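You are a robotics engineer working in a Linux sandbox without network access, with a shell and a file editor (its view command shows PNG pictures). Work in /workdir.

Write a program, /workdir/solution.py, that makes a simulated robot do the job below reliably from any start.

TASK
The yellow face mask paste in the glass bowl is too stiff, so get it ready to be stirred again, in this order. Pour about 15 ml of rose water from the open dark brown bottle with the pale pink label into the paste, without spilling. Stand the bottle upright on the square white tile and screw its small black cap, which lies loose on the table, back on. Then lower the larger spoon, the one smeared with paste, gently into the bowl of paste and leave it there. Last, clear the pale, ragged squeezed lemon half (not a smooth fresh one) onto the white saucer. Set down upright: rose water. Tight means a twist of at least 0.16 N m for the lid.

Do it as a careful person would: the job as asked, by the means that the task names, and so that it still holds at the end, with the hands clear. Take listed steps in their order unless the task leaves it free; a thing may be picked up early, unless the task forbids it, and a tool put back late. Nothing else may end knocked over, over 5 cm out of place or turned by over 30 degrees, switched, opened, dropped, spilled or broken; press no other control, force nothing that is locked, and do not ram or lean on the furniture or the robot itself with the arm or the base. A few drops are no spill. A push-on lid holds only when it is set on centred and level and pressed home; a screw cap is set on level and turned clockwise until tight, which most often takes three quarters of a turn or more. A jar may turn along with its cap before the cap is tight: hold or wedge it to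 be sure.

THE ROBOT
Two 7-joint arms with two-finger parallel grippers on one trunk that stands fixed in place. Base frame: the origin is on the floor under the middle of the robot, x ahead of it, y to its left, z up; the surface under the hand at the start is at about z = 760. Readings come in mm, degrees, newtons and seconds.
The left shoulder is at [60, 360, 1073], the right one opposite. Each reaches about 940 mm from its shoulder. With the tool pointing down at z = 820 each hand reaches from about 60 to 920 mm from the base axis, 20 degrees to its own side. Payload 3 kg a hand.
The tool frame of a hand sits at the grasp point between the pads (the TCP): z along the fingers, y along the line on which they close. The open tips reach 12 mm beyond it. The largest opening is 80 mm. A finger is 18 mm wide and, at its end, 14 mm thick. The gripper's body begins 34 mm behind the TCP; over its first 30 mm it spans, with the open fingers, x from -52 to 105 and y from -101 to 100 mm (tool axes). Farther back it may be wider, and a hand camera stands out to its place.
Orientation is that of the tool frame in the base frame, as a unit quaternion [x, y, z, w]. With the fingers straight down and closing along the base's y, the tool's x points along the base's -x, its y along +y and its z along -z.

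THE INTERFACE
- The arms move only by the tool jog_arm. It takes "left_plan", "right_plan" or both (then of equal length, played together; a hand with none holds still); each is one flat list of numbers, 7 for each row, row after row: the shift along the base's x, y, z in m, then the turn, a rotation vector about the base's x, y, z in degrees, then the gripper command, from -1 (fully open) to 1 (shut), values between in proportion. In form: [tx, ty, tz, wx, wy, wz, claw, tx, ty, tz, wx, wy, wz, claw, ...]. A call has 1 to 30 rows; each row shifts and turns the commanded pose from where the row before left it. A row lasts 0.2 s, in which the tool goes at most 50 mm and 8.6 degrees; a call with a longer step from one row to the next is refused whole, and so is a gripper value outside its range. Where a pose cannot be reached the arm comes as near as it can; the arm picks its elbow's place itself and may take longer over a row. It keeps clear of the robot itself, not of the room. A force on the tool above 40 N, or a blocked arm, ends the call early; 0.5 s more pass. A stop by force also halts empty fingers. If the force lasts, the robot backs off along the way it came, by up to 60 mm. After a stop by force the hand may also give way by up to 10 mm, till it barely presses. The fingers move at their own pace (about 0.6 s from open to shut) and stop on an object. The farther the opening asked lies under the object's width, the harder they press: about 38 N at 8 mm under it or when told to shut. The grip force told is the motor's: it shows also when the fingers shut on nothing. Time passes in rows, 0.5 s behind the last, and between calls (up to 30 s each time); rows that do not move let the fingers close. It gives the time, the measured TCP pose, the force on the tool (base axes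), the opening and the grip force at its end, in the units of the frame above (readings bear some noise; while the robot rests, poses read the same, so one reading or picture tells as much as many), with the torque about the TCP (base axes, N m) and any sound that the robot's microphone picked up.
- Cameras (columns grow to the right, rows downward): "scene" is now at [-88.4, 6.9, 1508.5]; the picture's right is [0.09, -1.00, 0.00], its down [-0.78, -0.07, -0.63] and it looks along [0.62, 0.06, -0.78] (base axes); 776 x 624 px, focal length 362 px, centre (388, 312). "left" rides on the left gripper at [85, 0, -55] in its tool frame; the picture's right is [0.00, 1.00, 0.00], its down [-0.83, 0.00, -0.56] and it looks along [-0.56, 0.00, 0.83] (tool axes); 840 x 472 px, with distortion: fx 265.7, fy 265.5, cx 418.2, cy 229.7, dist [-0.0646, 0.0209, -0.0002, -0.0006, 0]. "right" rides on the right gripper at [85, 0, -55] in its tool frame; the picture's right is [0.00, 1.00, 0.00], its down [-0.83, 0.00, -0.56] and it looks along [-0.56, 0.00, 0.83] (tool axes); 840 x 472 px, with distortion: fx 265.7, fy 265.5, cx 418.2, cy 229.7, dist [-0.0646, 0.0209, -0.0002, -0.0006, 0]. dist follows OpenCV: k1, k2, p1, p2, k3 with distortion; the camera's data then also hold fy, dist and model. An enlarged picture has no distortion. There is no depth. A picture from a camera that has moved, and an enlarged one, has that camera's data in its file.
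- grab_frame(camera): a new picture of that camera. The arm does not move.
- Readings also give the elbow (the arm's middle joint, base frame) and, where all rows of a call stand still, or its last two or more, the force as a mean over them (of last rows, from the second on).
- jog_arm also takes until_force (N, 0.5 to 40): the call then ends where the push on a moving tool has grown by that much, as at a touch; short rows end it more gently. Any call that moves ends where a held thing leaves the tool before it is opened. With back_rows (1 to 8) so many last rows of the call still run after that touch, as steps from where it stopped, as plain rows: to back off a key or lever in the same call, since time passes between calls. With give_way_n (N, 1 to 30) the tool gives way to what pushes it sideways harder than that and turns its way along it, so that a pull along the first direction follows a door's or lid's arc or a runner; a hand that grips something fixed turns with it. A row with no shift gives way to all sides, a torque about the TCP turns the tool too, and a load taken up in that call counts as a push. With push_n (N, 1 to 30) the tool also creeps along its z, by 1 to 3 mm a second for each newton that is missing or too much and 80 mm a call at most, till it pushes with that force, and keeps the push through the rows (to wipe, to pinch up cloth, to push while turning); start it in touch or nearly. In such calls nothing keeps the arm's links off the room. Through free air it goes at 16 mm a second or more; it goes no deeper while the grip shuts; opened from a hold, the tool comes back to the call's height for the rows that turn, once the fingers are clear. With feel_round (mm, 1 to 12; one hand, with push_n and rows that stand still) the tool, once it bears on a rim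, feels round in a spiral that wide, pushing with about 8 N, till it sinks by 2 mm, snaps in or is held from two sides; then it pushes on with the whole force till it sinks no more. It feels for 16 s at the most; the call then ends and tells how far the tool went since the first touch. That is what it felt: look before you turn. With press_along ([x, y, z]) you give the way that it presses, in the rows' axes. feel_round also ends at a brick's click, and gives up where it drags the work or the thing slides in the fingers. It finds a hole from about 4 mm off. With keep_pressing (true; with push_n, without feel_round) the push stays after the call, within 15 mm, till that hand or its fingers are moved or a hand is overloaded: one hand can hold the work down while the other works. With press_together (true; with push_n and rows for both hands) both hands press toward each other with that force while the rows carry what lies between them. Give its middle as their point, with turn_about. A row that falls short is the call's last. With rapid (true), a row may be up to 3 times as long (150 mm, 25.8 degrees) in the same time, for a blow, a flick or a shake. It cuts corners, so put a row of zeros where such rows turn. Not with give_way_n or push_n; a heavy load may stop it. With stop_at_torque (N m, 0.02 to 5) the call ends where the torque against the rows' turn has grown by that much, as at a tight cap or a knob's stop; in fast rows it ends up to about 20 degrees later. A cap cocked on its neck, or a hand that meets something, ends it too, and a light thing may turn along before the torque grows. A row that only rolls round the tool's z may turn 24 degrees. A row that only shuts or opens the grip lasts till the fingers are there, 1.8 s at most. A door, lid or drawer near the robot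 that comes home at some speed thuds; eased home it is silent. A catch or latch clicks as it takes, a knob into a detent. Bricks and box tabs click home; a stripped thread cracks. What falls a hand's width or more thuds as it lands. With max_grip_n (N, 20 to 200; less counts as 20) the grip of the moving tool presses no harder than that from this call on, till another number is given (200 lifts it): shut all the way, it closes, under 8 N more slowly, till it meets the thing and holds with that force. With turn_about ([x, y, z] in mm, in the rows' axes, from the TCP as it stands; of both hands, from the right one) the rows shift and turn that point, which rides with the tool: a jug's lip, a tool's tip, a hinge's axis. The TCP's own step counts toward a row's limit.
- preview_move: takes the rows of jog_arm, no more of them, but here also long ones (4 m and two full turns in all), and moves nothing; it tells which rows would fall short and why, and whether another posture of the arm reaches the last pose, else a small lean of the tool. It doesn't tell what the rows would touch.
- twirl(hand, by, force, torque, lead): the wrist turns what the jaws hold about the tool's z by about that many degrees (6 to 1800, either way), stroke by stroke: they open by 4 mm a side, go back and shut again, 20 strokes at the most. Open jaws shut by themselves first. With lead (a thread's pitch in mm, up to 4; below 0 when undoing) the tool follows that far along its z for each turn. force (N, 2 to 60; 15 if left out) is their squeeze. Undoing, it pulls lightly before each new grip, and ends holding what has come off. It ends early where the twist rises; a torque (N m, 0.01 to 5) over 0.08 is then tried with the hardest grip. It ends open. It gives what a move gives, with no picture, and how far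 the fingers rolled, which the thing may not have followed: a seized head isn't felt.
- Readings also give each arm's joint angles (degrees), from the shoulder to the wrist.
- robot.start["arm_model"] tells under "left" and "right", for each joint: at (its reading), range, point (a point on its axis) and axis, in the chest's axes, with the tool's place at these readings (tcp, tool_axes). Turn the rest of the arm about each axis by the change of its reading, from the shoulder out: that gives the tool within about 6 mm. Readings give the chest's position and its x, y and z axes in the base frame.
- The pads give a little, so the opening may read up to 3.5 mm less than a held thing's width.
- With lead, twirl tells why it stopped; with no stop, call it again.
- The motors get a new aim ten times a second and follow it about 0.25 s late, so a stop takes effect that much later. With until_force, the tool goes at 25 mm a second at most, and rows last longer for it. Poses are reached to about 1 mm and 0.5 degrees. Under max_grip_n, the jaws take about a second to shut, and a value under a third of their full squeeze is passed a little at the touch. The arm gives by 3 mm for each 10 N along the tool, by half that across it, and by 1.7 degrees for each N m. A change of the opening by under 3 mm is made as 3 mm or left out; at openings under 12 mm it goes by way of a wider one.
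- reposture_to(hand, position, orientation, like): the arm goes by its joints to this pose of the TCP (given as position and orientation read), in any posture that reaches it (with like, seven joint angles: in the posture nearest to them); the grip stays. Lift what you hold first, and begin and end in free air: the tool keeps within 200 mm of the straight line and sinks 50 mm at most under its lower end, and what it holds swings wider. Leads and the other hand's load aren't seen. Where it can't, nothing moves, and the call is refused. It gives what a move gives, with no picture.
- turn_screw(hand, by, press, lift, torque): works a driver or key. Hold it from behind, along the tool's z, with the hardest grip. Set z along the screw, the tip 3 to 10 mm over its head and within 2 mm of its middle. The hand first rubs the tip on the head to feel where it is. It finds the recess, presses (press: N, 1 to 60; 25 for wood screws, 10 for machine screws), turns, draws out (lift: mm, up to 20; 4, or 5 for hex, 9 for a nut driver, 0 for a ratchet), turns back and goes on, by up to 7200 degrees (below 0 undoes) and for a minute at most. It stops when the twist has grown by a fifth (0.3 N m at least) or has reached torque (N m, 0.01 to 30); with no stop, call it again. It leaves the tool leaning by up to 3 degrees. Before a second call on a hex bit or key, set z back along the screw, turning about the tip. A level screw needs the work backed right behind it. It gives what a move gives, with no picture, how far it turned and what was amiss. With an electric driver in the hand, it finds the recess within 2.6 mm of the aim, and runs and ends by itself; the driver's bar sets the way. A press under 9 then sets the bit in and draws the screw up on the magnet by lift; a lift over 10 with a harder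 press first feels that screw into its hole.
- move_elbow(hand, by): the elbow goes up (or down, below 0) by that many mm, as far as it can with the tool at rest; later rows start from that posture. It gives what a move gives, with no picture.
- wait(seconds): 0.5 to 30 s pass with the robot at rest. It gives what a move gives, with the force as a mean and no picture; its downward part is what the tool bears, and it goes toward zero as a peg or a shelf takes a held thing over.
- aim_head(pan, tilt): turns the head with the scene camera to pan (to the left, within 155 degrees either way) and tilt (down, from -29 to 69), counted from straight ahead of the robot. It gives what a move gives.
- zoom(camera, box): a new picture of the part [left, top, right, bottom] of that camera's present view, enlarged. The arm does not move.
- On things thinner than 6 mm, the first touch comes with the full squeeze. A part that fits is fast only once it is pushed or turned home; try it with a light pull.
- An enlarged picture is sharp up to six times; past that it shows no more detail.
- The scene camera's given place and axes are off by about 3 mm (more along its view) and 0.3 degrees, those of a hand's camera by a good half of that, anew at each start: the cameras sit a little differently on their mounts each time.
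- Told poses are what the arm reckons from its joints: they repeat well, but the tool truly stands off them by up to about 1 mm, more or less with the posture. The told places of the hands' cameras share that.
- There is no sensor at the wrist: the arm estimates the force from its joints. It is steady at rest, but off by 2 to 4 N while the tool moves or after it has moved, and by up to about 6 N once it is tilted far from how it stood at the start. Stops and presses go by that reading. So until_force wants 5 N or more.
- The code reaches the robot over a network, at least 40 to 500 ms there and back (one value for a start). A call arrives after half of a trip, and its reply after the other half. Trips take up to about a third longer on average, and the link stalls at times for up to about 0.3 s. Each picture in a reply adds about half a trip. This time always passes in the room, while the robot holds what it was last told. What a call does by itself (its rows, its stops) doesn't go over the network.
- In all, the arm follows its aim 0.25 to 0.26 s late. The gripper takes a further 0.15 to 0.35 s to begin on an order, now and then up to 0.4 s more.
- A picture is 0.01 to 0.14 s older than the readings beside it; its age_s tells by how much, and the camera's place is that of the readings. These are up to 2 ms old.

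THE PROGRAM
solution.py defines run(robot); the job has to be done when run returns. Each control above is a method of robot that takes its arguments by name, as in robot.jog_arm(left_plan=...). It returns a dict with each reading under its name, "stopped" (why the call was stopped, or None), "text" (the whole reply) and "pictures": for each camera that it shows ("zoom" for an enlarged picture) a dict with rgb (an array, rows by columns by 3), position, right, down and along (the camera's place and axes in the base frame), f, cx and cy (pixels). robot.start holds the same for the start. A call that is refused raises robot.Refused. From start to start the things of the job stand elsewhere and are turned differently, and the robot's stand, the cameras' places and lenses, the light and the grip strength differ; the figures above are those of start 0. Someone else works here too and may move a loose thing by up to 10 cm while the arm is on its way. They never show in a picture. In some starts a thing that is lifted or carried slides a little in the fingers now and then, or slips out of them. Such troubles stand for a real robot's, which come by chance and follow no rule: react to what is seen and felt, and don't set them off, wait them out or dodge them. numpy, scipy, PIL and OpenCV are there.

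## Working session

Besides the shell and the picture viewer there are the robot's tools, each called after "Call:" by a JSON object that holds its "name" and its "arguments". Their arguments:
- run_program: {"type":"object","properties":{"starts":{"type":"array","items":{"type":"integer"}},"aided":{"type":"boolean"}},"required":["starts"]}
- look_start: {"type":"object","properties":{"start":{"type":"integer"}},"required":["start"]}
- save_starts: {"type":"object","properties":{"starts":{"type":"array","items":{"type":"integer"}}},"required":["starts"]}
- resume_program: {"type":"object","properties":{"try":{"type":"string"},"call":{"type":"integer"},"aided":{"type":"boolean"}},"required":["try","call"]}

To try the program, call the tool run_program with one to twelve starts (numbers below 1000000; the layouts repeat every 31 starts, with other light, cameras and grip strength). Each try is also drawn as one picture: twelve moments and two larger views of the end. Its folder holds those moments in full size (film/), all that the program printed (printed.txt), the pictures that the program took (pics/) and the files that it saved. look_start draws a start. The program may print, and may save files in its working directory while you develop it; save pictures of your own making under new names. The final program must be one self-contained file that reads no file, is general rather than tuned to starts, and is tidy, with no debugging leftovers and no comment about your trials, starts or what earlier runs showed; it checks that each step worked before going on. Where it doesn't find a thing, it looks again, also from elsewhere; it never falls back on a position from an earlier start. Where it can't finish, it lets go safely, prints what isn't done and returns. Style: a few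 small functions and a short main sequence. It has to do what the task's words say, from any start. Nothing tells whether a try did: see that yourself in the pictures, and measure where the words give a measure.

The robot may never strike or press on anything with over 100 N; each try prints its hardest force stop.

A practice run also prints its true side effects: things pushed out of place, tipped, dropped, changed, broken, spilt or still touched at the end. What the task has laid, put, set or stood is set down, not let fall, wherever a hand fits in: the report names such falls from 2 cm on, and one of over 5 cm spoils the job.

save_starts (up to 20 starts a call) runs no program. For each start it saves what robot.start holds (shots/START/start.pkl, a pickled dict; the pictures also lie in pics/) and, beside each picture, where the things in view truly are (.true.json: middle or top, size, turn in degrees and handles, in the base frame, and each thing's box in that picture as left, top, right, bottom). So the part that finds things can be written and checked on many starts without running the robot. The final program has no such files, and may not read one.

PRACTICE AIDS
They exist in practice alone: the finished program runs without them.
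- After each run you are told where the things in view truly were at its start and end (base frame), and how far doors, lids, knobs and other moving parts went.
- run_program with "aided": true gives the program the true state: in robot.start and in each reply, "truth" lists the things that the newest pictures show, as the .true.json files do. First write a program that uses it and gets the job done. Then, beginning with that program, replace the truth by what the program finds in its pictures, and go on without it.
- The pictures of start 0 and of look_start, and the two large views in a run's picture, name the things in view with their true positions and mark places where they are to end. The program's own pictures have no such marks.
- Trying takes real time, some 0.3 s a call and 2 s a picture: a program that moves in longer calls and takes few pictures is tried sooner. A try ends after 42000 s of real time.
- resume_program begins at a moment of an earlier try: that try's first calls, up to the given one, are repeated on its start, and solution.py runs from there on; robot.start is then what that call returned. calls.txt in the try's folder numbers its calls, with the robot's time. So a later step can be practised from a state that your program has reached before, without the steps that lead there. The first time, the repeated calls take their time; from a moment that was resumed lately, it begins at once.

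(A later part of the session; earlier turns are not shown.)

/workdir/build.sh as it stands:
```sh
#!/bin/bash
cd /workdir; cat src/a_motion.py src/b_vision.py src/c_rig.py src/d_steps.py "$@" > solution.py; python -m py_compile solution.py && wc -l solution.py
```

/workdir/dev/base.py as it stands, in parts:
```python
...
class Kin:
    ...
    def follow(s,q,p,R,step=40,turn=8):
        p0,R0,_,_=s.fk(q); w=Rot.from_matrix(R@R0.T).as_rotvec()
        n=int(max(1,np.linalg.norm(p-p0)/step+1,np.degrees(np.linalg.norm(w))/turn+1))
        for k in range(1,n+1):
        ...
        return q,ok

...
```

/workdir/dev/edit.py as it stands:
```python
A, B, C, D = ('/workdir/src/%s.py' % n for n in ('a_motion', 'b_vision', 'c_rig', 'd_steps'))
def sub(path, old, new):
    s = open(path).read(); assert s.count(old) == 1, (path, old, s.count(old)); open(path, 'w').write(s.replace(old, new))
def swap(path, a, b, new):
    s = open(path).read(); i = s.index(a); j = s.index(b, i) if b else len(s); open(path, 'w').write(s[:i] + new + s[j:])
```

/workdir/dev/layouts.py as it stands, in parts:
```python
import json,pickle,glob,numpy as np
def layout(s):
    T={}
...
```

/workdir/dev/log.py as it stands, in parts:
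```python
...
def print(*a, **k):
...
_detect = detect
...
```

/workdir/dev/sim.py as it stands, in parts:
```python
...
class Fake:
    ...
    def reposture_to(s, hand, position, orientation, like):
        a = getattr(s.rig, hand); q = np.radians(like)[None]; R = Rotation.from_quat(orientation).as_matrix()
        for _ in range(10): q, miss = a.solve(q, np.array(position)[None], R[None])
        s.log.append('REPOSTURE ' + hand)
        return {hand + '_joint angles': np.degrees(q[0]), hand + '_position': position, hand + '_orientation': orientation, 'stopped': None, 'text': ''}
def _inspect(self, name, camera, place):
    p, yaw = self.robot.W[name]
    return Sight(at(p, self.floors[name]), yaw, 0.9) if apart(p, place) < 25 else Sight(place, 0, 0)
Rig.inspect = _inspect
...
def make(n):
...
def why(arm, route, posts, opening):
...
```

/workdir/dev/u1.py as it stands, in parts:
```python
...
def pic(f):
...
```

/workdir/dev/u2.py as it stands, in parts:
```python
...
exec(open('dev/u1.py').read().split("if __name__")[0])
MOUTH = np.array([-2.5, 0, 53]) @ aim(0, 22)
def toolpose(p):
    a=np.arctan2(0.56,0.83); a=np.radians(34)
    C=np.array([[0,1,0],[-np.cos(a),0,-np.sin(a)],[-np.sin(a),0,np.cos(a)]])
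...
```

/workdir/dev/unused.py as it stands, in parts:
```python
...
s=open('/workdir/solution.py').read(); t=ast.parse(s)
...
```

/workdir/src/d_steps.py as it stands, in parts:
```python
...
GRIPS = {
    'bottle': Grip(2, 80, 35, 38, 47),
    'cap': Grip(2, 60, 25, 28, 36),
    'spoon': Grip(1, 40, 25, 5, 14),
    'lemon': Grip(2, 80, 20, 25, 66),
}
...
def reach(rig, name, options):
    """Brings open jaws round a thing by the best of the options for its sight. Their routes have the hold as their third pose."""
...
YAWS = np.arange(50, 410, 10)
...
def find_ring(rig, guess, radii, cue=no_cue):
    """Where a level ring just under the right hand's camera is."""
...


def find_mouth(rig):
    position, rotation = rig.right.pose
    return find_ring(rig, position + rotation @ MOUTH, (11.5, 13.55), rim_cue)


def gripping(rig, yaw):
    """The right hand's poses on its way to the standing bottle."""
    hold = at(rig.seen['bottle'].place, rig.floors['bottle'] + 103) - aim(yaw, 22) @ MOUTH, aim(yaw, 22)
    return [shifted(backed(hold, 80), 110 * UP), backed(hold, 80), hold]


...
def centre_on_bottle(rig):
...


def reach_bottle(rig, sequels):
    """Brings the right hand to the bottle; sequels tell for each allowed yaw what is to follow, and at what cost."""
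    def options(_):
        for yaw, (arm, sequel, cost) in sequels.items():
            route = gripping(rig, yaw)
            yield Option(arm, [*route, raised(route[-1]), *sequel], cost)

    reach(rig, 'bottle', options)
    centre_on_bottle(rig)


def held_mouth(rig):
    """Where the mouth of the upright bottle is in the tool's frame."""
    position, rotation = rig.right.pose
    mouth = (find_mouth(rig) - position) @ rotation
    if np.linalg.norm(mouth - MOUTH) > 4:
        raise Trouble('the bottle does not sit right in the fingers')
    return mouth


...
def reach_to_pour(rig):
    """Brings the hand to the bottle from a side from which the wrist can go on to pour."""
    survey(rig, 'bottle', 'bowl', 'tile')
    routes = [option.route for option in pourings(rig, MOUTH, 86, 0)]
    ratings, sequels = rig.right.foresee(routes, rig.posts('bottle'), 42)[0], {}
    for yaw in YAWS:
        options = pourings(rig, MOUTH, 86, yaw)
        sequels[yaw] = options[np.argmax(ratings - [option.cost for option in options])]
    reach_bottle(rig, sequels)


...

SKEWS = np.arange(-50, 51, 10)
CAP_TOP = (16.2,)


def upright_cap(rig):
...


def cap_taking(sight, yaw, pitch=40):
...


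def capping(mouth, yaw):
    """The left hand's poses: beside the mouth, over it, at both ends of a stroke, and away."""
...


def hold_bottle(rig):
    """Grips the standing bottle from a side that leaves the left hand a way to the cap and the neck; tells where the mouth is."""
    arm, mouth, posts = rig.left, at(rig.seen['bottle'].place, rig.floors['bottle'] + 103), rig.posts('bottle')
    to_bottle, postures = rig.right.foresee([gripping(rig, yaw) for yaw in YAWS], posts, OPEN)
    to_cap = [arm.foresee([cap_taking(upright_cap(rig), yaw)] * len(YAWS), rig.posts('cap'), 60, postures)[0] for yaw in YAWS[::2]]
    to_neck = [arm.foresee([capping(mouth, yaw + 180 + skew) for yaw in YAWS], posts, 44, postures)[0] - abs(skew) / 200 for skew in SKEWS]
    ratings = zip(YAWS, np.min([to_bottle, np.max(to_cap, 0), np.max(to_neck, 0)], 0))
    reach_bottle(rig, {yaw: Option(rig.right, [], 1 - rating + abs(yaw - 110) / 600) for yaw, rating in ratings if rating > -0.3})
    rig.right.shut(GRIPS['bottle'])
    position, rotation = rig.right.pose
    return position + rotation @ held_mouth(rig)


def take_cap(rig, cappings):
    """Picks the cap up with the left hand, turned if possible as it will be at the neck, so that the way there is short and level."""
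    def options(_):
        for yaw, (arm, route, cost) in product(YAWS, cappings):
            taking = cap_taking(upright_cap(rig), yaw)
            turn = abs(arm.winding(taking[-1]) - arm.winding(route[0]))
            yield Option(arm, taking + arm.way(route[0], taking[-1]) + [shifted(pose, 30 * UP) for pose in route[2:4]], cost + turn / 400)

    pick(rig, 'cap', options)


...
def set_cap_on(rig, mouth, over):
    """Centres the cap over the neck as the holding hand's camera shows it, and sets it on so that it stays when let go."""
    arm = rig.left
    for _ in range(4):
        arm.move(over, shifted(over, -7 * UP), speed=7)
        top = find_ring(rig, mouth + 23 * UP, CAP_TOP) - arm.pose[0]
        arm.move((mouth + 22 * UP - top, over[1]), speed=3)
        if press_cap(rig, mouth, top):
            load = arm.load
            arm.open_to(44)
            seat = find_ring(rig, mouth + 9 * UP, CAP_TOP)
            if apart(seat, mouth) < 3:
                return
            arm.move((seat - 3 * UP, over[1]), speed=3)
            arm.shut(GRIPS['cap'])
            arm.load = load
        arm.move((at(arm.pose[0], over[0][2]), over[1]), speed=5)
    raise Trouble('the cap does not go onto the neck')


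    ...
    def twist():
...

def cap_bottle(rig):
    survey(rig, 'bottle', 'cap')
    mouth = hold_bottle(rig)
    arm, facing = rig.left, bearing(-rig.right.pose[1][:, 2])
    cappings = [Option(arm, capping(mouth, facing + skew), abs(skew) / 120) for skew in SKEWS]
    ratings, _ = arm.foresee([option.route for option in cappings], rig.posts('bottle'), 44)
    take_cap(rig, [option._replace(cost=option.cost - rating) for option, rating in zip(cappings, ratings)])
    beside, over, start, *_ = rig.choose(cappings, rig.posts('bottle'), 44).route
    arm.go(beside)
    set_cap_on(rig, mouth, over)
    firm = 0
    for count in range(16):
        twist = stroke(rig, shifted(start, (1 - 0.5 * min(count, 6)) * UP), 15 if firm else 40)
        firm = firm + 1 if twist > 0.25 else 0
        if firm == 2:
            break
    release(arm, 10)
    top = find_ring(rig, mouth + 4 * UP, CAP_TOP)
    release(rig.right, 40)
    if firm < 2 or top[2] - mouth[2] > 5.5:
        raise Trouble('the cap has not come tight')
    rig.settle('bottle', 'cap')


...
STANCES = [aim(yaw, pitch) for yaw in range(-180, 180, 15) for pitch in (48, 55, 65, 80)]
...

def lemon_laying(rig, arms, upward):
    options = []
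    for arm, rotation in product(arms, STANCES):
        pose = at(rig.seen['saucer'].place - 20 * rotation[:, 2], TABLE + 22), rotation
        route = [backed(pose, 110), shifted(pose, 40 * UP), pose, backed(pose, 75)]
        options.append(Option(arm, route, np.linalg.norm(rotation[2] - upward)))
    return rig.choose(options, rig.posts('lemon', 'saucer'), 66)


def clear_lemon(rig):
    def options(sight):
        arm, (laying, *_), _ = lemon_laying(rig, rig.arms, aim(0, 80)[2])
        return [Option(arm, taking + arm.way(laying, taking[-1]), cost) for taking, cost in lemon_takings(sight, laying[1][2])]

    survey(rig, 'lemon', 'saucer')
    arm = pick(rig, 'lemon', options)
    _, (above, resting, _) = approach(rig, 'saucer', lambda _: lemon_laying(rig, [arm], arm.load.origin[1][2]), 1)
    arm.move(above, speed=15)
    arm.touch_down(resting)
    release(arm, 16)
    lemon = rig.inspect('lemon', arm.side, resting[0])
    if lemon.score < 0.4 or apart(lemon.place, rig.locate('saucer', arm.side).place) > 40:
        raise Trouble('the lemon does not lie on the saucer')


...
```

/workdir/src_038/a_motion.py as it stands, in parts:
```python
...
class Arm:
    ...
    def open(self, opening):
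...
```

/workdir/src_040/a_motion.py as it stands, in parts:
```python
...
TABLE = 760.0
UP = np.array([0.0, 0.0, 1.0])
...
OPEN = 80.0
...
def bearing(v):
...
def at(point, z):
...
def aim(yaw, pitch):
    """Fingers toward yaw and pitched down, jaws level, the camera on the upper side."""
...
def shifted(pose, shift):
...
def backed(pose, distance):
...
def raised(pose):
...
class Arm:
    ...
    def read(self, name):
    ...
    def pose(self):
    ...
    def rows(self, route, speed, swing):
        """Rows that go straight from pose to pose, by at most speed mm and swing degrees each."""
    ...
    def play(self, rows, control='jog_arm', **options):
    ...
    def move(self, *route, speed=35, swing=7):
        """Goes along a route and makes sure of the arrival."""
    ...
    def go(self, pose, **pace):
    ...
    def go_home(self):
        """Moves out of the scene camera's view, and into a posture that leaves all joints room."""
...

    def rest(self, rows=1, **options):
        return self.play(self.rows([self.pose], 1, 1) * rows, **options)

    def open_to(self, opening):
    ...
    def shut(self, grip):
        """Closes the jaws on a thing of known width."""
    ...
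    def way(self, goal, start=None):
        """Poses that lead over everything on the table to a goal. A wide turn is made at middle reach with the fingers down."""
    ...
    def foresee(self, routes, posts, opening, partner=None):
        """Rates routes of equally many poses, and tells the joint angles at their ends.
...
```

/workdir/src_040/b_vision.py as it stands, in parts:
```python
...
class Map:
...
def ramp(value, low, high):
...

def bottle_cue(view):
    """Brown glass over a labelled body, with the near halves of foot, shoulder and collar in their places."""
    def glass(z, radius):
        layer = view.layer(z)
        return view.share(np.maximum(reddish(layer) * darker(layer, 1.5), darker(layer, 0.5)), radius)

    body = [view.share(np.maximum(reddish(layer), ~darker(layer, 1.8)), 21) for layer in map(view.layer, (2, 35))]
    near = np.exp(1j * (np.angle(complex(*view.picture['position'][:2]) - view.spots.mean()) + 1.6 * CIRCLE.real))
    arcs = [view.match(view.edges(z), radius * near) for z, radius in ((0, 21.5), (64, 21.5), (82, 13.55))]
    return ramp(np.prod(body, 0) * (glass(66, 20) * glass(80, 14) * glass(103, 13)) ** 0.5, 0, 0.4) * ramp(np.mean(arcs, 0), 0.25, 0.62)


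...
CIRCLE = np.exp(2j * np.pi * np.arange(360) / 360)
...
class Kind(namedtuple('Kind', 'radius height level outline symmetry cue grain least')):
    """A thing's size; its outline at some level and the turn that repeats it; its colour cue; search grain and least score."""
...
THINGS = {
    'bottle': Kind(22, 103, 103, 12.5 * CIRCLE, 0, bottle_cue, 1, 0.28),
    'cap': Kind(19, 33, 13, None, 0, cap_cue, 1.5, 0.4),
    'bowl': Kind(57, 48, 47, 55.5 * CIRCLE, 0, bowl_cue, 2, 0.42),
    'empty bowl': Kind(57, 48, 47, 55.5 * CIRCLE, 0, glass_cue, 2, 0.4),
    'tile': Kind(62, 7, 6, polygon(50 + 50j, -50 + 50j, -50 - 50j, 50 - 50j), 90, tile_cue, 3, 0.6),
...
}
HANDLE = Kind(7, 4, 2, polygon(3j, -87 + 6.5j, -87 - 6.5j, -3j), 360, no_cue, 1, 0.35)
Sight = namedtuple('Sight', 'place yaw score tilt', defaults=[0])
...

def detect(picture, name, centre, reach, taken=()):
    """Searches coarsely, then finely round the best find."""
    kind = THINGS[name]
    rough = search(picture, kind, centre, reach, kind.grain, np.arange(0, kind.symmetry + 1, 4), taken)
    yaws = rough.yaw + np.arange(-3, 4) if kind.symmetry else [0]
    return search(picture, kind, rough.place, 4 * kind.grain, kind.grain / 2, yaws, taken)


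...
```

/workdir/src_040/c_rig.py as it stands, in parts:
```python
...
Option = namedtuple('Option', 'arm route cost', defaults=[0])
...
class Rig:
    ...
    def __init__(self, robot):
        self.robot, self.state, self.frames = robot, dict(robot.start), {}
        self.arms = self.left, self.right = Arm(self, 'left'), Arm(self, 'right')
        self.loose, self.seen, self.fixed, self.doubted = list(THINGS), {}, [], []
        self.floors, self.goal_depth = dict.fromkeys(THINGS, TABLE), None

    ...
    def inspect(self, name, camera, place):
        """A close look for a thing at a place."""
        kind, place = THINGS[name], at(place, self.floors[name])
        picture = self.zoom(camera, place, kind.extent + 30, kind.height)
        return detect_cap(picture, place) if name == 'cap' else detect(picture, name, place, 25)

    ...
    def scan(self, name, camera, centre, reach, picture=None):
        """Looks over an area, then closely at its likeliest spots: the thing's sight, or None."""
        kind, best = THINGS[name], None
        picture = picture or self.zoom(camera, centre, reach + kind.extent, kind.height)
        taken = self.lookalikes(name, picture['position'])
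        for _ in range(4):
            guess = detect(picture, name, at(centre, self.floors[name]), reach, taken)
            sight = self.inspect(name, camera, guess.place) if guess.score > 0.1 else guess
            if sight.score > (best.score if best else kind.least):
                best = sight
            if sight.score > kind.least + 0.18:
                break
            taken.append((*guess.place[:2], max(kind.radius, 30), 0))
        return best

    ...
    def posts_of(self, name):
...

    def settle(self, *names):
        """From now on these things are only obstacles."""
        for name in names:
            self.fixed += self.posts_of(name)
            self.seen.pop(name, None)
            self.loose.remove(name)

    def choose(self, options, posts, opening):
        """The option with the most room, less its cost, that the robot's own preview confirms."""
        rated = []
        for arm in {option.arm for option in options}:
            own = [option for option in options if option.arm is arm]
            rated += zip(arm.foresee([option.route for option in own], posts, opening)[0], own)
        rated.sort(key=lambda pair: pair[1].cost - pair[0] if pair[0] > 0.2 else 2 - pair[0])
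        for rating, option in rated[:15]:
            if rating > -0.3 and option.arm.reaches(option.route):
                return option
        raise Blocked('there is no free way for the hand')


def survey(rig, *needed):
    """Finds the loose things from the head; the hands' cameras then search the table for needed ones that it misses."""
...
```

```bash
cd /workdir && cat > /tmp/e.py <<'E'
exec(open('/workdir/dev/edit.py').read())
sub(B,'''def detect(picture, name, centre, reach, taken=()):
    """Searches coarsely, then finely round the best find."""
    kind = THINGS[name]
''','''def detect(picture, kind, centre, reach, taken=()):
    """Searches coarsely, then finely round the best find."""
''')
sub(B,"HANDLE = Kind(","CAPPED_BOTTLE = Kind(22, 109, 108, 16.2 * CIRCLE, 0, capped_cue, 1, 0.28)\nHANDLE = Kind(")
sub(B,'''def bottle_cue(view):
    """Brown glass over a labelled body, with the near halves of foot, shoulder and collar in their places."""''','''def bottle_cue(view, discs=((66, 20), (80, 14), (103, 13))):
    """Brown glass in discs (height, radius) over a labelled body, with the near halves of foot, shoulder and collar in their places."""''')
sub(B,'''    return ramp(np.prod(body, 0) * (glass(66, 20) * glass(80, 14) * glass(103, 13)) ** 0.5, 0, 0.4) * ramp(np.mean(arcs, 0), 0.25, 0.62)
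''','''    return ramp(np.prod(body + [glass(*disc) ** 0.5 for disc in discs], 0), 0, 0.4) * ramp(np.mean(arcs, 0), 0.25, 0.62)


def capped_cue(view):
    return bottle_cue(view, [(66, 20)])
''')
sub(C,"self.floors, self.goal_depth = dict.fromkeys(THINGS, TABLE), None","self.kinds, self.floors, self.goal_depth = dict(THINGS), dict.fromkeys(THINGS, TABLE), None")
sub(C,"kind, place = THINGS[name], at(","kind, place = self.kinds[name], at(")
sub(C,"detect(picture, name, place, 25)","detect(picture, kind, place, 25)")
sub(C,"kind, best = THINGS[name], None","kind, best = self.kinds[name], None")
sub(C,"detect(picture, name, at(","detect(picture, kind, at(")
sub(D,"MOUTH = np.array([-2.5, 0, 53]) @ aim(0, 22)\n","MOUTH = np.array([-2.5, 0, 53]) @ aim(0, 22)\nRIM, CAP_TOP = (11.5, 13.55), (16.2,)\n")
sub(D,"SKEWS = np.arange(-50, 51, 10)\nCAP_TOP = (16.2,)\n","SKEWS = np.arange(-50, 51, 10)\n")
swap(D,"def find_mouth","def gripping",'''def find_mouth(rig):
    guess = rig.right.pose[0] + rig.right.pose[1] @ MOUTH
    if 'cap' in rig.loose:
        return find_ring(rig, guess, RIM, rim_cue)
    return find_ring(rig, guess + 5 * UP, CAP_TOP) - 5 * UP


''')
swap(D,"def reach_bottle","def held_mouth",'''def reach_bottle(rig, sequels):
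    """Brings the right hand to the bottle; sequels pair each allowed yaw with an option for what is to follow."""
    def options(_):
        for yaw, (arm, sequel, cost) in sequels:
            route = gripping(rig, yaw)
            yield Option(arm, [*route, raised(route[-1]), *sequel], cost)

    reach(rig, 'bottle', options)
    centre_on_bottle(rig)


''')
sub(D,"42)[0], {}\n","42)[0], []\n")
sub(D,"        sequels[yaw] = options[np.argmax(ratings - [option.cost for option in options])]\n",
      "        sequels += [(yaw, options[i]) for i in np.argsort([option.cost for option in options] - ratings)[:8]]\n")
swap(D,"def hold_bottle","def take_cap",'''def hold_bottle(rig):
    """Grips the standing bottle from a side that leaves the left hand a way to the neck and the loose cap; tells where the mouth is."""
    arm, mouth, posts = rig.left, at(rig.seen['bottle'].place, rig.floors['bottle'] + 103), rig.posts('bottle')
    to_bottle, postures = rig.right.foresee([gripping(rig, yaw) for yaw in YAWS], posts, OPEN)
    to_neck = [arm.foresee([capping(mouth, yaw + 180 + skew) for yaw in YAWS], posts, 44, postures)[0] - abs(skew) / 200 for skew in SKEWS]
    ratings = np.minimum(to_bottle, np.max(to_neck, 0))
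    if 'cap' in rig.loose:
        to_cap = [arm.foresee([cap_taking(upright_cap(rig), yaw)] * len(YAWS), rig.posts('cap'), 60, postures)[0] for yaw in YAWS[::2]]
        ratings = np.minimum(ratings, np.max(to_cap, 0))
    costs = 1 - ratings + abs(YAWS - 110) / 600
    reach_bottle(rig, [(yaw, Option(rig.right, [], cost)) for yaw, rating, cost in zip(YAWS, ratings, costs) if rating > -0.3])
    rig.right.shut(GRIPS['bottle'])
    position, rotation = rig.right.pose
    return position + rotation @ held_mouth(rig)


''')
sub(D,'''        for yaw, (arm, route, cost) in product(YAWS, cappings):''','''        for yaw, ((arm, route, cost), rating) in product(YAWS, zip(cappings, ratings)):''')
sub(D,'''            yield Option(arm, taking + arm.way(route[0], taking[-1]) + [shifted(pose, 30 * UP) for pose in route[2:4]], cost + turn / 400)

''','''            carrying = arm.way(route[0], taking[-1]) + [shifted(pose, 30 * UP) for pose in route[2:4]]
            yield Option(arm, taking + carrying, cost - rating + turn / 400)

    ratings, _ = rig.left.foresee([option.route for option in cappings], rig.posts('bottle'), 44)
''')
sub(D,'''            arm.open_to(44)
            seat =''','''            arm.open_to(44)
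            arm.ease_up(2)
            seat =''')
sub(D,"        arm.move((at(arm.pose[0], over[0][2]), over[1]), speed=5)\n","        arm.ease_up(over[0][2] - arm.pose[0][2])\n")
sub(A,"    def rest(self",'''    def ease_up(self, height):
        """Rises without a check of the arrival: a press leaves the arm's aim beside the hand, which catches up on its next move."""
        self.play(self.rows([shifted(self.pose, height * UP)], 5, 1))

    def rest(self''')
swap(D,"def cap_bottle","    firm = 0",'''def cap_bottle(rig):
    """Sets the cap on, unless an earlier try has left it there, and turns it until two strokes in a row meet a firm twist."""
    survey(rig, *(name for name in ('bottle', 'cap') if name in rig.loose))
    mouth = hold_bottle(rig)
    arm, facing = rig.left, bearing(-rig.right.pose[1][:, 2])
    cappings = [Option(arm, capping(mouth, facing + skew), abs(skew) / 120) for skew in SKEWS]
    take_cap(rig, cappings) if 'cap' in rig.loose else arm.open_to(44)
    beside, over, start, *_ = rig.choose(cappings, rig.posts('bottle'), 44).route
    arm.go(beside)
    arm.move(over, speed=7)
    if arm.load:
        set_cap_on(rig, mouth, over)
        rig.settle('cap')
        rig.kinds['bottle'] = CAPPED_BOTTLE
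''')
sub(D,"rig.settle('bottle', 'cap')","rig.settle('bottle')")
swap(C,"    def settle(self","    def choose",'''    def settle(self, name):
        """From now on this thing is only an obstacle."""
        self.fixed += self.posts_of(name)
        self.seen.pop(name, None)
        self.loose.remove(name)

''')
E
python /tmp/e.py && ./build.sh && python dev/unused.py; cat dev/all.sh; cat $(grep -o 'dev/[a-z0-9]*\.py' dev/all.sh | head -1); cat > /tmp/w.py <<'E'
exec(open('dev/u2.py').read().split("if __name__=='__main__':\n  D")[0])
run='runs/040_start1025/pics/'
for n in ('315_zoom','316_zoom','332_zoom','339_zoom','350_zoom','359_zoom','368_zoom','394_zoom'):
    p=pic(run+n); c=np.array([511,-104,767.]); print(n,np.round(p['position']-c),*[(np.round(s.place-c,1)[:2],round(s.score,2)) for s in (detect(p,k,c,25) for k in (THINGS['bottle'],CAPPED_BOTTLE,CAPPED_BOTTLE._replace(cue=bottle_cue),CAPPED_BOTTLE._replace(cue=lambda v:bottle_cue(v,[]))))])
E
python /tmp/w.py
```

```text
1320 solution.py
longest line 140 over 140: 0 longest function 25
[]
#!/bin/bash
cd /workdir; export OMP_NUM_THREADS=1 OPENBLAS_NUM_THREADS=1
python dev/s5.py 0,1,2,3,4,5,6,7,8,9,10,11,12,13,14,15 $1 > /tmp/a.txt 2>&1 &
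python dev/s5.py 16,17,18,19,20,21,22,23,24,25,26,27,28,29,30 $1 > /tmp/b.txt 2>&1; wait; cat /tmp/a.txt /tmp/b.txt
exec(open('/workdir/dev/sim.py').read())
seed = int(sys.argv[2]) if len(sys.argv) > 2 else 0
for n in map(int, sys.argv[1].split(',')) if len(sys.argv) > 1 and sys.argv[1] != 'all' else range(31):
    rig = make(n); rig.robot.depth = 62; W = rig.robot.W; moved = ''
    if seed:
        rng = np.random.default_rng(seed * 100 + n)
        for name in rng.choice(['bottle', 'bowl', 'tile', 'spoon', 'lemon', 'saucer', 'cap'], 3, replace=False):
            for _ in range(50):
                p = W[name][0] + rng.uniform(40, 100) * heading(rng.uniform(0, 360))
                mine = [p - b * heading(W[name][1]) for b in (range(0, 150, 20) if name == 'spoon' else [0])]
                rest = [(q - b * heading(y), THINGS[k].radius) for k, (q, y) in W.items() if k != name for b in (range(0, 150, 20) if k == 'spoon' else [0])] + [(c, c[2]) for c in rig.robot.clutter]
                if all(apart(m, q) > r + THINGS[name].radius + 35 for m in mine for q, r in rest) and 300 < p[0] < 900 and np.hypot(*p[:2]) < max(920, np.hypot(*W[name][0][:2])): W[name][0] = p; moved += ' %s%s' % (name, p[:2].round()); break
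    for s in STEPS:
        if not attempt(rig, s): rig.robot.log.append('!!FAILED')
    short = [l.replace('lay_spoon.', 'S').replace('clear_lemon.', 'L').replace('plan_', '').replace('reach_bottle.plan', 'gb').replace('tilt_bottle.plan', 'tilt').replace('stand_bottle.plan', 'stand').replace('take_cap.plan', 'cap').replace('<lambda>', 'lay') for l in rig.robot.log if not l.endswith('1.00') and not l.endswith('0.99')]
    print(n, *short, moved, flush=True)
315_zoom [-596.  104.  746.] (array([17.1, -2.9]), 0.15) (array([16.9, -2.9]), 0.5) (array([16.7, -3. ]), 0.29) (array([16.9, -2.9]), 0.5)
316_zoom [-596.  104.  746.] (array([15.5, -3.2]), 0.15) (array([15.9, -3.3]), 0.81) (array([15.5, -3.2]), 0.36) (array([15.9, -3.3]), 0.81)
332_zoom [-100. -277.  349.] (array([ -6.5, -18. ]), 0.0) (array([2.4, 6.7]), 0.77) (array([1.5, 6.2]), 0.02) (array([2.4, 6.7]), 0.77)
339_zoom [112. 439. 348.] (array([ 3.7, -1.4]), 0.01) (array([3.5, 2.5]), 0.0) (array([3.5, 2.5]), 0.0) (array([3.5, 2.5]), 0.0)
350_zoom [-36.  13. 348.] (array([1.9, 2. ]), 0.0) (array([1.9, 1.2]), 0.04) (array([1.9, 1.3]), 0.0) (array([1.9, 1.2]), 0.11)
359_zoom [239. 491. 348.] (array([-120.9, -120.9]), 0.0) (array([-120.9, -120.9]), 0.0) (array([-120.9, -120.9]), 0.0) (array([-120.9, -120.9]), 0.0)
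368_zoom [-147. -122.  348.] (array([-12.7, -18.2]), 0.02) (array([3.7, 1.5]), 0.72) (array([-19.9, -15.7]), 0.14) (array([3.7, 1.5]), 0.72)
394_zoom [-596.  104.  746.] (array([15.6, -3.1]), 0.15) (array([15.9, -3.4]), 0.79) (array([15.5, -3.3]), 0.35) (array([15.9, -3.4]), 0.79)
```

```bash
cd /workdir && sed -i 's/    return bottle_cue(view, \[(66, 20)\])/    return bottle_cue(view, discs=())/' src/b_vision.py && python - <<'E'
exec(open('/workdir/dev/edit.py').read())
sub('dev/sim.py',"    p, yaw = self.robot.W[name]\n","    p, yaw = self.robot.W[name]; p = p + (camera == 'scene') * np.array(eval(__import__('os').environ.get('ERR', '0,0,0')))\n")
sub('dev/log.py',"def detect(picture, name, centre, reach, taken=()):\n    s = _detect(picture, name,","def detect(picture, kind, centre, reach, taken=()):\n    name = next((k for k, v in THINGS.items() if v is kind), 'bottle')\n    s = _detect(picture, kind,")
E
./build.sh; time ERR=16,5,0 dev/all.sh | sed 's/reach.plan/R/g; s/lemon_laying/LL/g; s/cap_bottle/CB/g; s/REPOSTURE /RP/g' | cut -c1-170
```

```text
1320 solution.py
0 R:r0.90 tilt:r0.87 yaw90/c0.0 tilt:r0.92 yaw100/c0.0 stand:r0.97 R:r0.76 R:l0.80 RPleft R:r0.54 Slay:r0.54 
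1 R:r0.59 tilt:r0.64 yaw-10/c0.1 tilt:r0.64 yaw-10/c0.1 RPright R:r0.97 R:l0.81 R:r0.54 Slay:r0.54 RPright LL:l0.88 LL:l0.77 
2 R:r0.59 tilt:r0.56 yaw80/c0.2 tilt:r0.64 yaw90/c0.2 R:r0.97 R:l0.68 CB:l0.86 Slay:r0.95 RPright 
3 R:r0.82 tilt:r0.92 yaw-40/c0.0 tilt:r0.92 yaw-40/c0.0 R:r0.97 R:l0.86 Slay:r0.98 
Trying to clear the lemon onto the saucer: there is no free way for the hand
Trying to clear the lemon onto the saucer: there is no free way for the hand
Trying to clear the lemon onto the saucer: there is no free way for the hand
Trying to clear the lemon onto the saucer: there is no free way for the hand
Trying to clear the lemon onto the saucer: there is no free way for the hand
Trying to clear the lemon onto the saucer: there is no free way for the hand
Trying to clear the lemon onto the saucer: there is no free way for the hand
Trying to clear the lemon onto the saucer: there is no free way for the hand
4 R:r0.59 tilt:r0.64 yaw-30/c0.1 tilt:r0.70 yaw-30/c0.0 R:r0.97 R:l0.38 CB:l0.89 RPright R:l0.76 Slay:l0.94 RPleft LL:l-0.05 LL:NONE RPleft LL:l-0.05 LL:NONE RPleft LL:l-
5 R:r0.37 tilt:r0.43 yaw-30/c0.1 tilt:r0.64 yaw-30/c0.1 R:r0.97 R:l0.76 RPleft Slay:l0.94 
6 tilt:r0.92 yaw-80/c0.0 tilt:r0.92 yaw-80/c0.0 R:r0.97 R:l0.80 Slay:r0.98 
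7 R:r-0.01 tilt:r0.47 yaw-30/c0.4 tilt:r0.54 yaw-30/c0.1 R:r0.97 R:l0.86 CB:l0.20 RPright Slay:r0.94 RPright 
8 R:r0.07 tilt:r0.39 yaw80/c0.3 tilt:r0.47 yaw80/c0.3 RPright R:r0.97 R:l0.81 RPleft Slay:l0.94 
9 R:r0.59 tilt:r0.64 yaw-30/c0.1 tilt:r0.64 yaw-30/c0.1 R:r0.97 R:l0.55 RPleft RPright R:l0.64 Slay:l0.64 
10 R:r0.12 tilt:r0.92 yaw-30/c0.0 tilt:r0.92 yaw-40/c0.0 stand:r0.67 RPright R:r0.97 R:l0.81 CB:l0.61 Slay:r0.98 
11 R:r0.97 tilt:r0.92 yaw100/c0.0 tilt:r0.92 yaw100/c0.0 R:r0.97 R:l0.39 Slay:l0.94 RPleft 
12 R:r0.59 tilt:r0.64 yaw-10/c0.1 tilt:r0.64 yaw-10/c0.1 RPright R:r0.97 R:l0.81 RPleft Slay:l0.94 LL:l0.98 LL:l0.79 
13 tilt:r0.92 yaw130/c0.0 tilt:r0.92 yaw130/c0.0 R:r0.97 R:l0.03 CB:l0.61 R:l0.92 Slay:l0.98 RPleft R:l0.97 LL:l0.82 
14 tilt:r0.92 yaw110/c0.0 tilt:r0.92 yaw120/c0.0 R:r0.97 R:l0.77 Slay:r0.98 RPright 
15 R:r0.59 tilt:r0.64 yaw90/c0.1 tilt:r0.64 yaw90/c0.1 R:r0.97 R:l0.78 R:r-3.65 Slay:r0.54 
16 R:r-0.01 tilt:r0.47 yaw-20/c0.7 tilt:r0.63 yaw-30/c0.2 R:r0.97 R:l0.46 CB:l0.91 Slay:r0.94 
17 R:r-0.79 tilt:r0.64 yaw-0/c0.1 tilt:r0.64 yaw-0/c0.1 stand:r0.74 RPright R:r0.97 R:l0.81 RPleft R:r0.80 Slay:r0.95 
18 tilt:r0.92 yaw-60/c0.0 tilt:r0.92 yaw-60/c0.0 R:r0.97 R:l0.55 CB:l0.95 RPleft Slay:r0.98 LL:l0.95 
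19 tilt:r0.92 yaw-50/c0.0 tilt:r0.92 yaw-50/c0.0 stand:r0.98 R:r0.97 R:l0.80 RPleft Slay:r0.98 RPright 
20 tilt:r0.92 yaw-40/c0.0 tilt:r0.92 yaw-40/c0.0 R:r0.97 R:l0.84 Slay:l0.94 RPleft 
21 R:r0.98 tilt:r0.92 yaw110/c0.0 tilt:r0.85 yaw110/c0.0 R:r0.97 R:l0.84 RPleft Slay:r0.98 
22 R:r0.87 tilt:r0.92 yaw-20/c0.0 tilt:r0.92 yaw-20/c0.0 R:r0.97 R:l0.86 RPleft Slay:r0.98 
23 R:r-0.01 tilt:r0.47 yaw-20/c0.4 tilt:r0.47 yaw-20/c0.3 RPright R:r0.97 R:l0.48 Slay:r0.94 LL:l0.71 LL:l0.45 
24 R:r0.59 tilt:r0.64 yaw-40/c0.1 tilt:r0.52 yaw-40/c0.0 R:r0.97 R:l0.86 Slay:r0.95 
25 R:r0.82 tilt:r0.92 yaw-40/c0.0 tilt:r0.92 yaw-40/c0.0 R:r0.97 R:l0.47 CB:l0.66 Slay:r0.98 
26 R:r-0.03 tilt:r0.45 yaw10/c0.4 tilt:r0.47 yaw10/c0.3 stand:r0.70 RPright R:r0.97 R:l0.80 RPleft R:l0.49 Slay:l0.49 LL:l0.90 LL:l0.83 
27 R:r0.98 tilt:r0.92 yaw100/c0.0 tilt:r0.92 yaw100/c0.0 R:r0.97 R:l0.79 Slay:r0.98 
Trying to clear the lemon onto the saucer: there is no free way for the hand
Trying to clear the lemon onto the saucer: there is no free way for the hand
Trying to clear the lemon onto the saucer: there is no free way for the hand
Trying to clear the lemon onto the saucer: there is no free way for the hand
Trying to clear the lemon onto the saucer: there is no free way for the hand
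Trying to clear the lemon onto the saucer: there is no free way for the hand
Trying to clear the lemon onto the saucer: there is no free way for the hand
Trying to clear the lemon onto the saucer: there is no free way for the hand
28 R:r0.59 tilt:r0.56 yaw-20/c0.0 tilt:r0.92 yaw-20/c0.0 RPright R:r0.97 R:l0.81 Slay:r0.95 RPright LL:NONE RPright LL:NONE RPleft LL:NONE RPleft LL:NONE RPleft LL:NONE R
29 R:r0.89 tilt:r0.90 yaw100/c0.0 tilt:r0.78 yaw100/c0.0 R:r0.97 R:l0.42 Slay:r0.98 
30 tilt:r0.92 yaw110/c0.0 tilt:r0.92 yaw110/c0.0 R:r0.97 R:l0.78 Slay:r0.98 RPright 
real	6m13.583s
user	11m39.662s
sys	0m12.308s
```

```bash
cd /workdir && cat > dev/u12.py <<'E'
exec(open('/workdir/dev/sim.py').read())
for n in (4,28):
    rig=make(n); W=rig.robot.W
    for a in rig.arms: a.go_home()
    for k,(p,y) in W.items():
        if k in ('saucer','lemon','bowl','empty bowl'): rig.seen[k]=Sight(p+(16,5,0),y,1)
    rig.fixed=rig.robot.clutter; print(n,W['saucer'][0])
    for pitch in (38,42,48,55):
      for back in (20,35,50):
        O=[]
        for yaw in range(-30,31,15):
            R=aim(yaw,pitch); pose=at(rig.seen['saucer'].place-back*R[:,2],TABLE+22),R; O.append([backed(pose,110),shifted(pose,40*UP),pose,backed(pose,75)])
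        r=rig.left.foresee(O,rig.posts('lemon','saucer'),66)[0]; print('  ',pitch,back,round(r.max(),2),why(rig.left,O[r.argmax()],rig.posts('lemon','saucer'),66)[:3])
E
python dev/u12.py; python - <<'E'
import sys; sys.path.insert(0,'/workdir/dev')
from layouts import layout
T=layout(28); print(T['saucer'],T['squeezed lemon half'])
E
ls runs/038_start1020/pics | tail -6
```

```text
4 [949. 341. 760.]
   38 20 0.19 (0.19, 'stretch', 3)
   38 35 0.61 (0.61, 'j6', 1)
   38 50 0.92 (0.93, 'stretch', 3)
   42 20 0.17 (0.17, 'stretch', 3)
   42 35 0.63 (0.63, 'stretch', 3)
   42 50 0.88 (0.88, 'j6', 1)
   48 20 -0.05 (-0.05, 'stretch', 3)
   48 35 0.46 (0.46, 'stretch', 3)
   48 50 0.8 (0.8, 'stretch', 3)
   55 20 -2.02 (-0.83, 'miss', 1)
   55 35 -0.05 (-0.05, 'stretch', 3)
   55 50 0.41 (0.41, 'stretch', 3)
28 [885.   9. 760.]
   38 20 -1.26 (-1.21, 'miss', 4)
   38 35 0.5 (0.5, 'stretch', 3)
   38 50 0.65 (0.65, 'j6', 1)
   42 20 -1.36 (-1.32, 'miss', 4)
   42 35 0.44 (0.45, 'stretch', 3)
   42 50 0.82 (0.82, 'stretch', 3)
   48 20 -2.23 (-2.24, 'miss', 3)
   48 35 0.23 (0.23, 'stretch', 3)
   48 50 0.63 (0.63, 'stretch', 3)
   55 20 -13.98 (-8.92, 'miss', 2)
   55 35 -3.78 (-0.39, 'stretch', 2)
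   55 50 0.15 (0.15, 'stretch', 3)
{'name': 'saucer', 'centre': [885.0, 9.0, 770.0], 'size': [150.0, 146.0, 20.0], 'yaw': 178.0, 'tilt': 0, 'foot_top_z': [760.0, 780.0], 'box': [344, 217, 391, 247]} {'name': 'squeezed lemon half', 'centre': [668.0, -25.0, 775.0], 'corners': [[644.0, -21.0, 777.0], [669.0, -48.0, 777.0], [698.0, -33.0, 777.0], [661.0, 3.0, 772.0]], 'top_z': 792.0, 'box': [370, 271, 390, 287]}
320_left.json
320_left.png
321_zoom.json
321_zoom.png
322_zoom.json
322_zoom.png
```

```bash
cd /workdir && python - <<'E'
exec(open('/workdir/dev/edit.py').read())
swap(D,"def lemon_laying","def clear_lemon",'''def lemon_laying(rig, arms, upward):
    """The best way to set the lemon on the saucer; one at the end of the arm's reach takes it on its near half."""
    options = []
    for arm, rotation, short in product(arms, STANCES, (20, 40)):
        pose = at(rig.seen['saucer'].place - short * rotation[:, 2], TABLE + 22), rotation
        route = [backed(pose, 110), shifted(pose, 40 * UP), pose, backed(pose, 75)]
        options.append(Option(arm, route, np.linalg.norm(rotation[2] - upward) + short / 40))
    return rig.choose(options, rig.posts('lemon', 'saucer'), 66)


''')
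E
./build.sh; cat > dev/f.sh <<'E'
sed -E 's/reach.plan/R/g; s/lemon_laying/LL/g; s/cap_bottle/CB/g; s/REPOSTURE (left|right) //g; s/yaw[-0-9]+\/c[0-9.]+ //g; s/[A-Za-z_]+:[lr]0\.[5-9][0-9] //g; s/there is no free way for the hand/BLOCKED/' | uniq -c | cut -c6-200
E
time ERR=22,-8,0 dev/all.sh | bash dev/f.sh
```

```text
1321 solution.py
 1 0 R:l0.45 
 1 1 R:l0.28 
 1 2 R:l0.15 
 1 3 
 1 4 LL:l0.34 LL:l0.12 
 1 5 R:r0.36 tilt:r0.43 
 1 6 
 1 7 R:r-0.01 tilt:r0.35 tilt:r0.41 
 1 8 R:r0.05 tilt:r0.29 tilt:r0.47 
 1 9 
 1 10 R:r0.12 stand:r0.39 CB:l0.35 
 1 11 
 1 12 
 1 13 R:l-0.02 
 1 14 
 1 15 
 1 16 R:r-0.01 tilt:r0.47 R:l0.46 CB:l0.46 
 1 17 
 1 18 
 1 19 
 1 20 
 1 21 
 1 22 
 1 23 R:r-0.01 tilt:r0.47 tilt:r0.47 R:l0.48 LL:l0.40 
 1 24 
 1 25 R:l0.15 CB:l0.28 
 1 26 R:r-0.01 tilt:r0.44 tilt:r0.47 R:l0.37 Slay:l0.47 
 1 27 R:l0.22 
 8 Trying to clear the lemon onto the saucer: BLOCKED
 1 28 LL:NONE LL:NONE LL:NONE LL:NONE LL:NONE LL:NONE LL:NONE LL:NONE !!FAILED 
 1 29 
 1 30 
real	6m12.857s
user	11m51.859s
sys	0m12.077s
```

```bash
cd /workdir && time ERR=-20,8,0 dev/all.sh | bash dev/f.sh
```

```text
 1 0 R:l0.45 
 1 1 
 1 2 
 1 3 
 1 4 
 1 5 tilt:r0.44 
 1 6 
 1 7 
 1 8 tilt:r-11.72 
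 1 9 
 1 10 R:r0.26 
 1 11 tilt:r0.40 
 1 12 
 1 13 
 1 14 
 1 15 
 1 16 R:l0.46 
 1 17 stand:r-10.80 
 1 18 
 1 19 
 1 20 
 1 21 
 1 22 
 1 23 tilt:r0.47 
 1 24 R:l0.43 
 1 25 
 1 26 R:r-0.01 tilt:r0.47 tilt:r0.47 R:l0.42 R:l0.48 Slay:l0.48 
 1 27 
 1 28 
 1 29 
 1 30 
real	5m59.897s
user	11m21.348s
sys	0m11.387s
```

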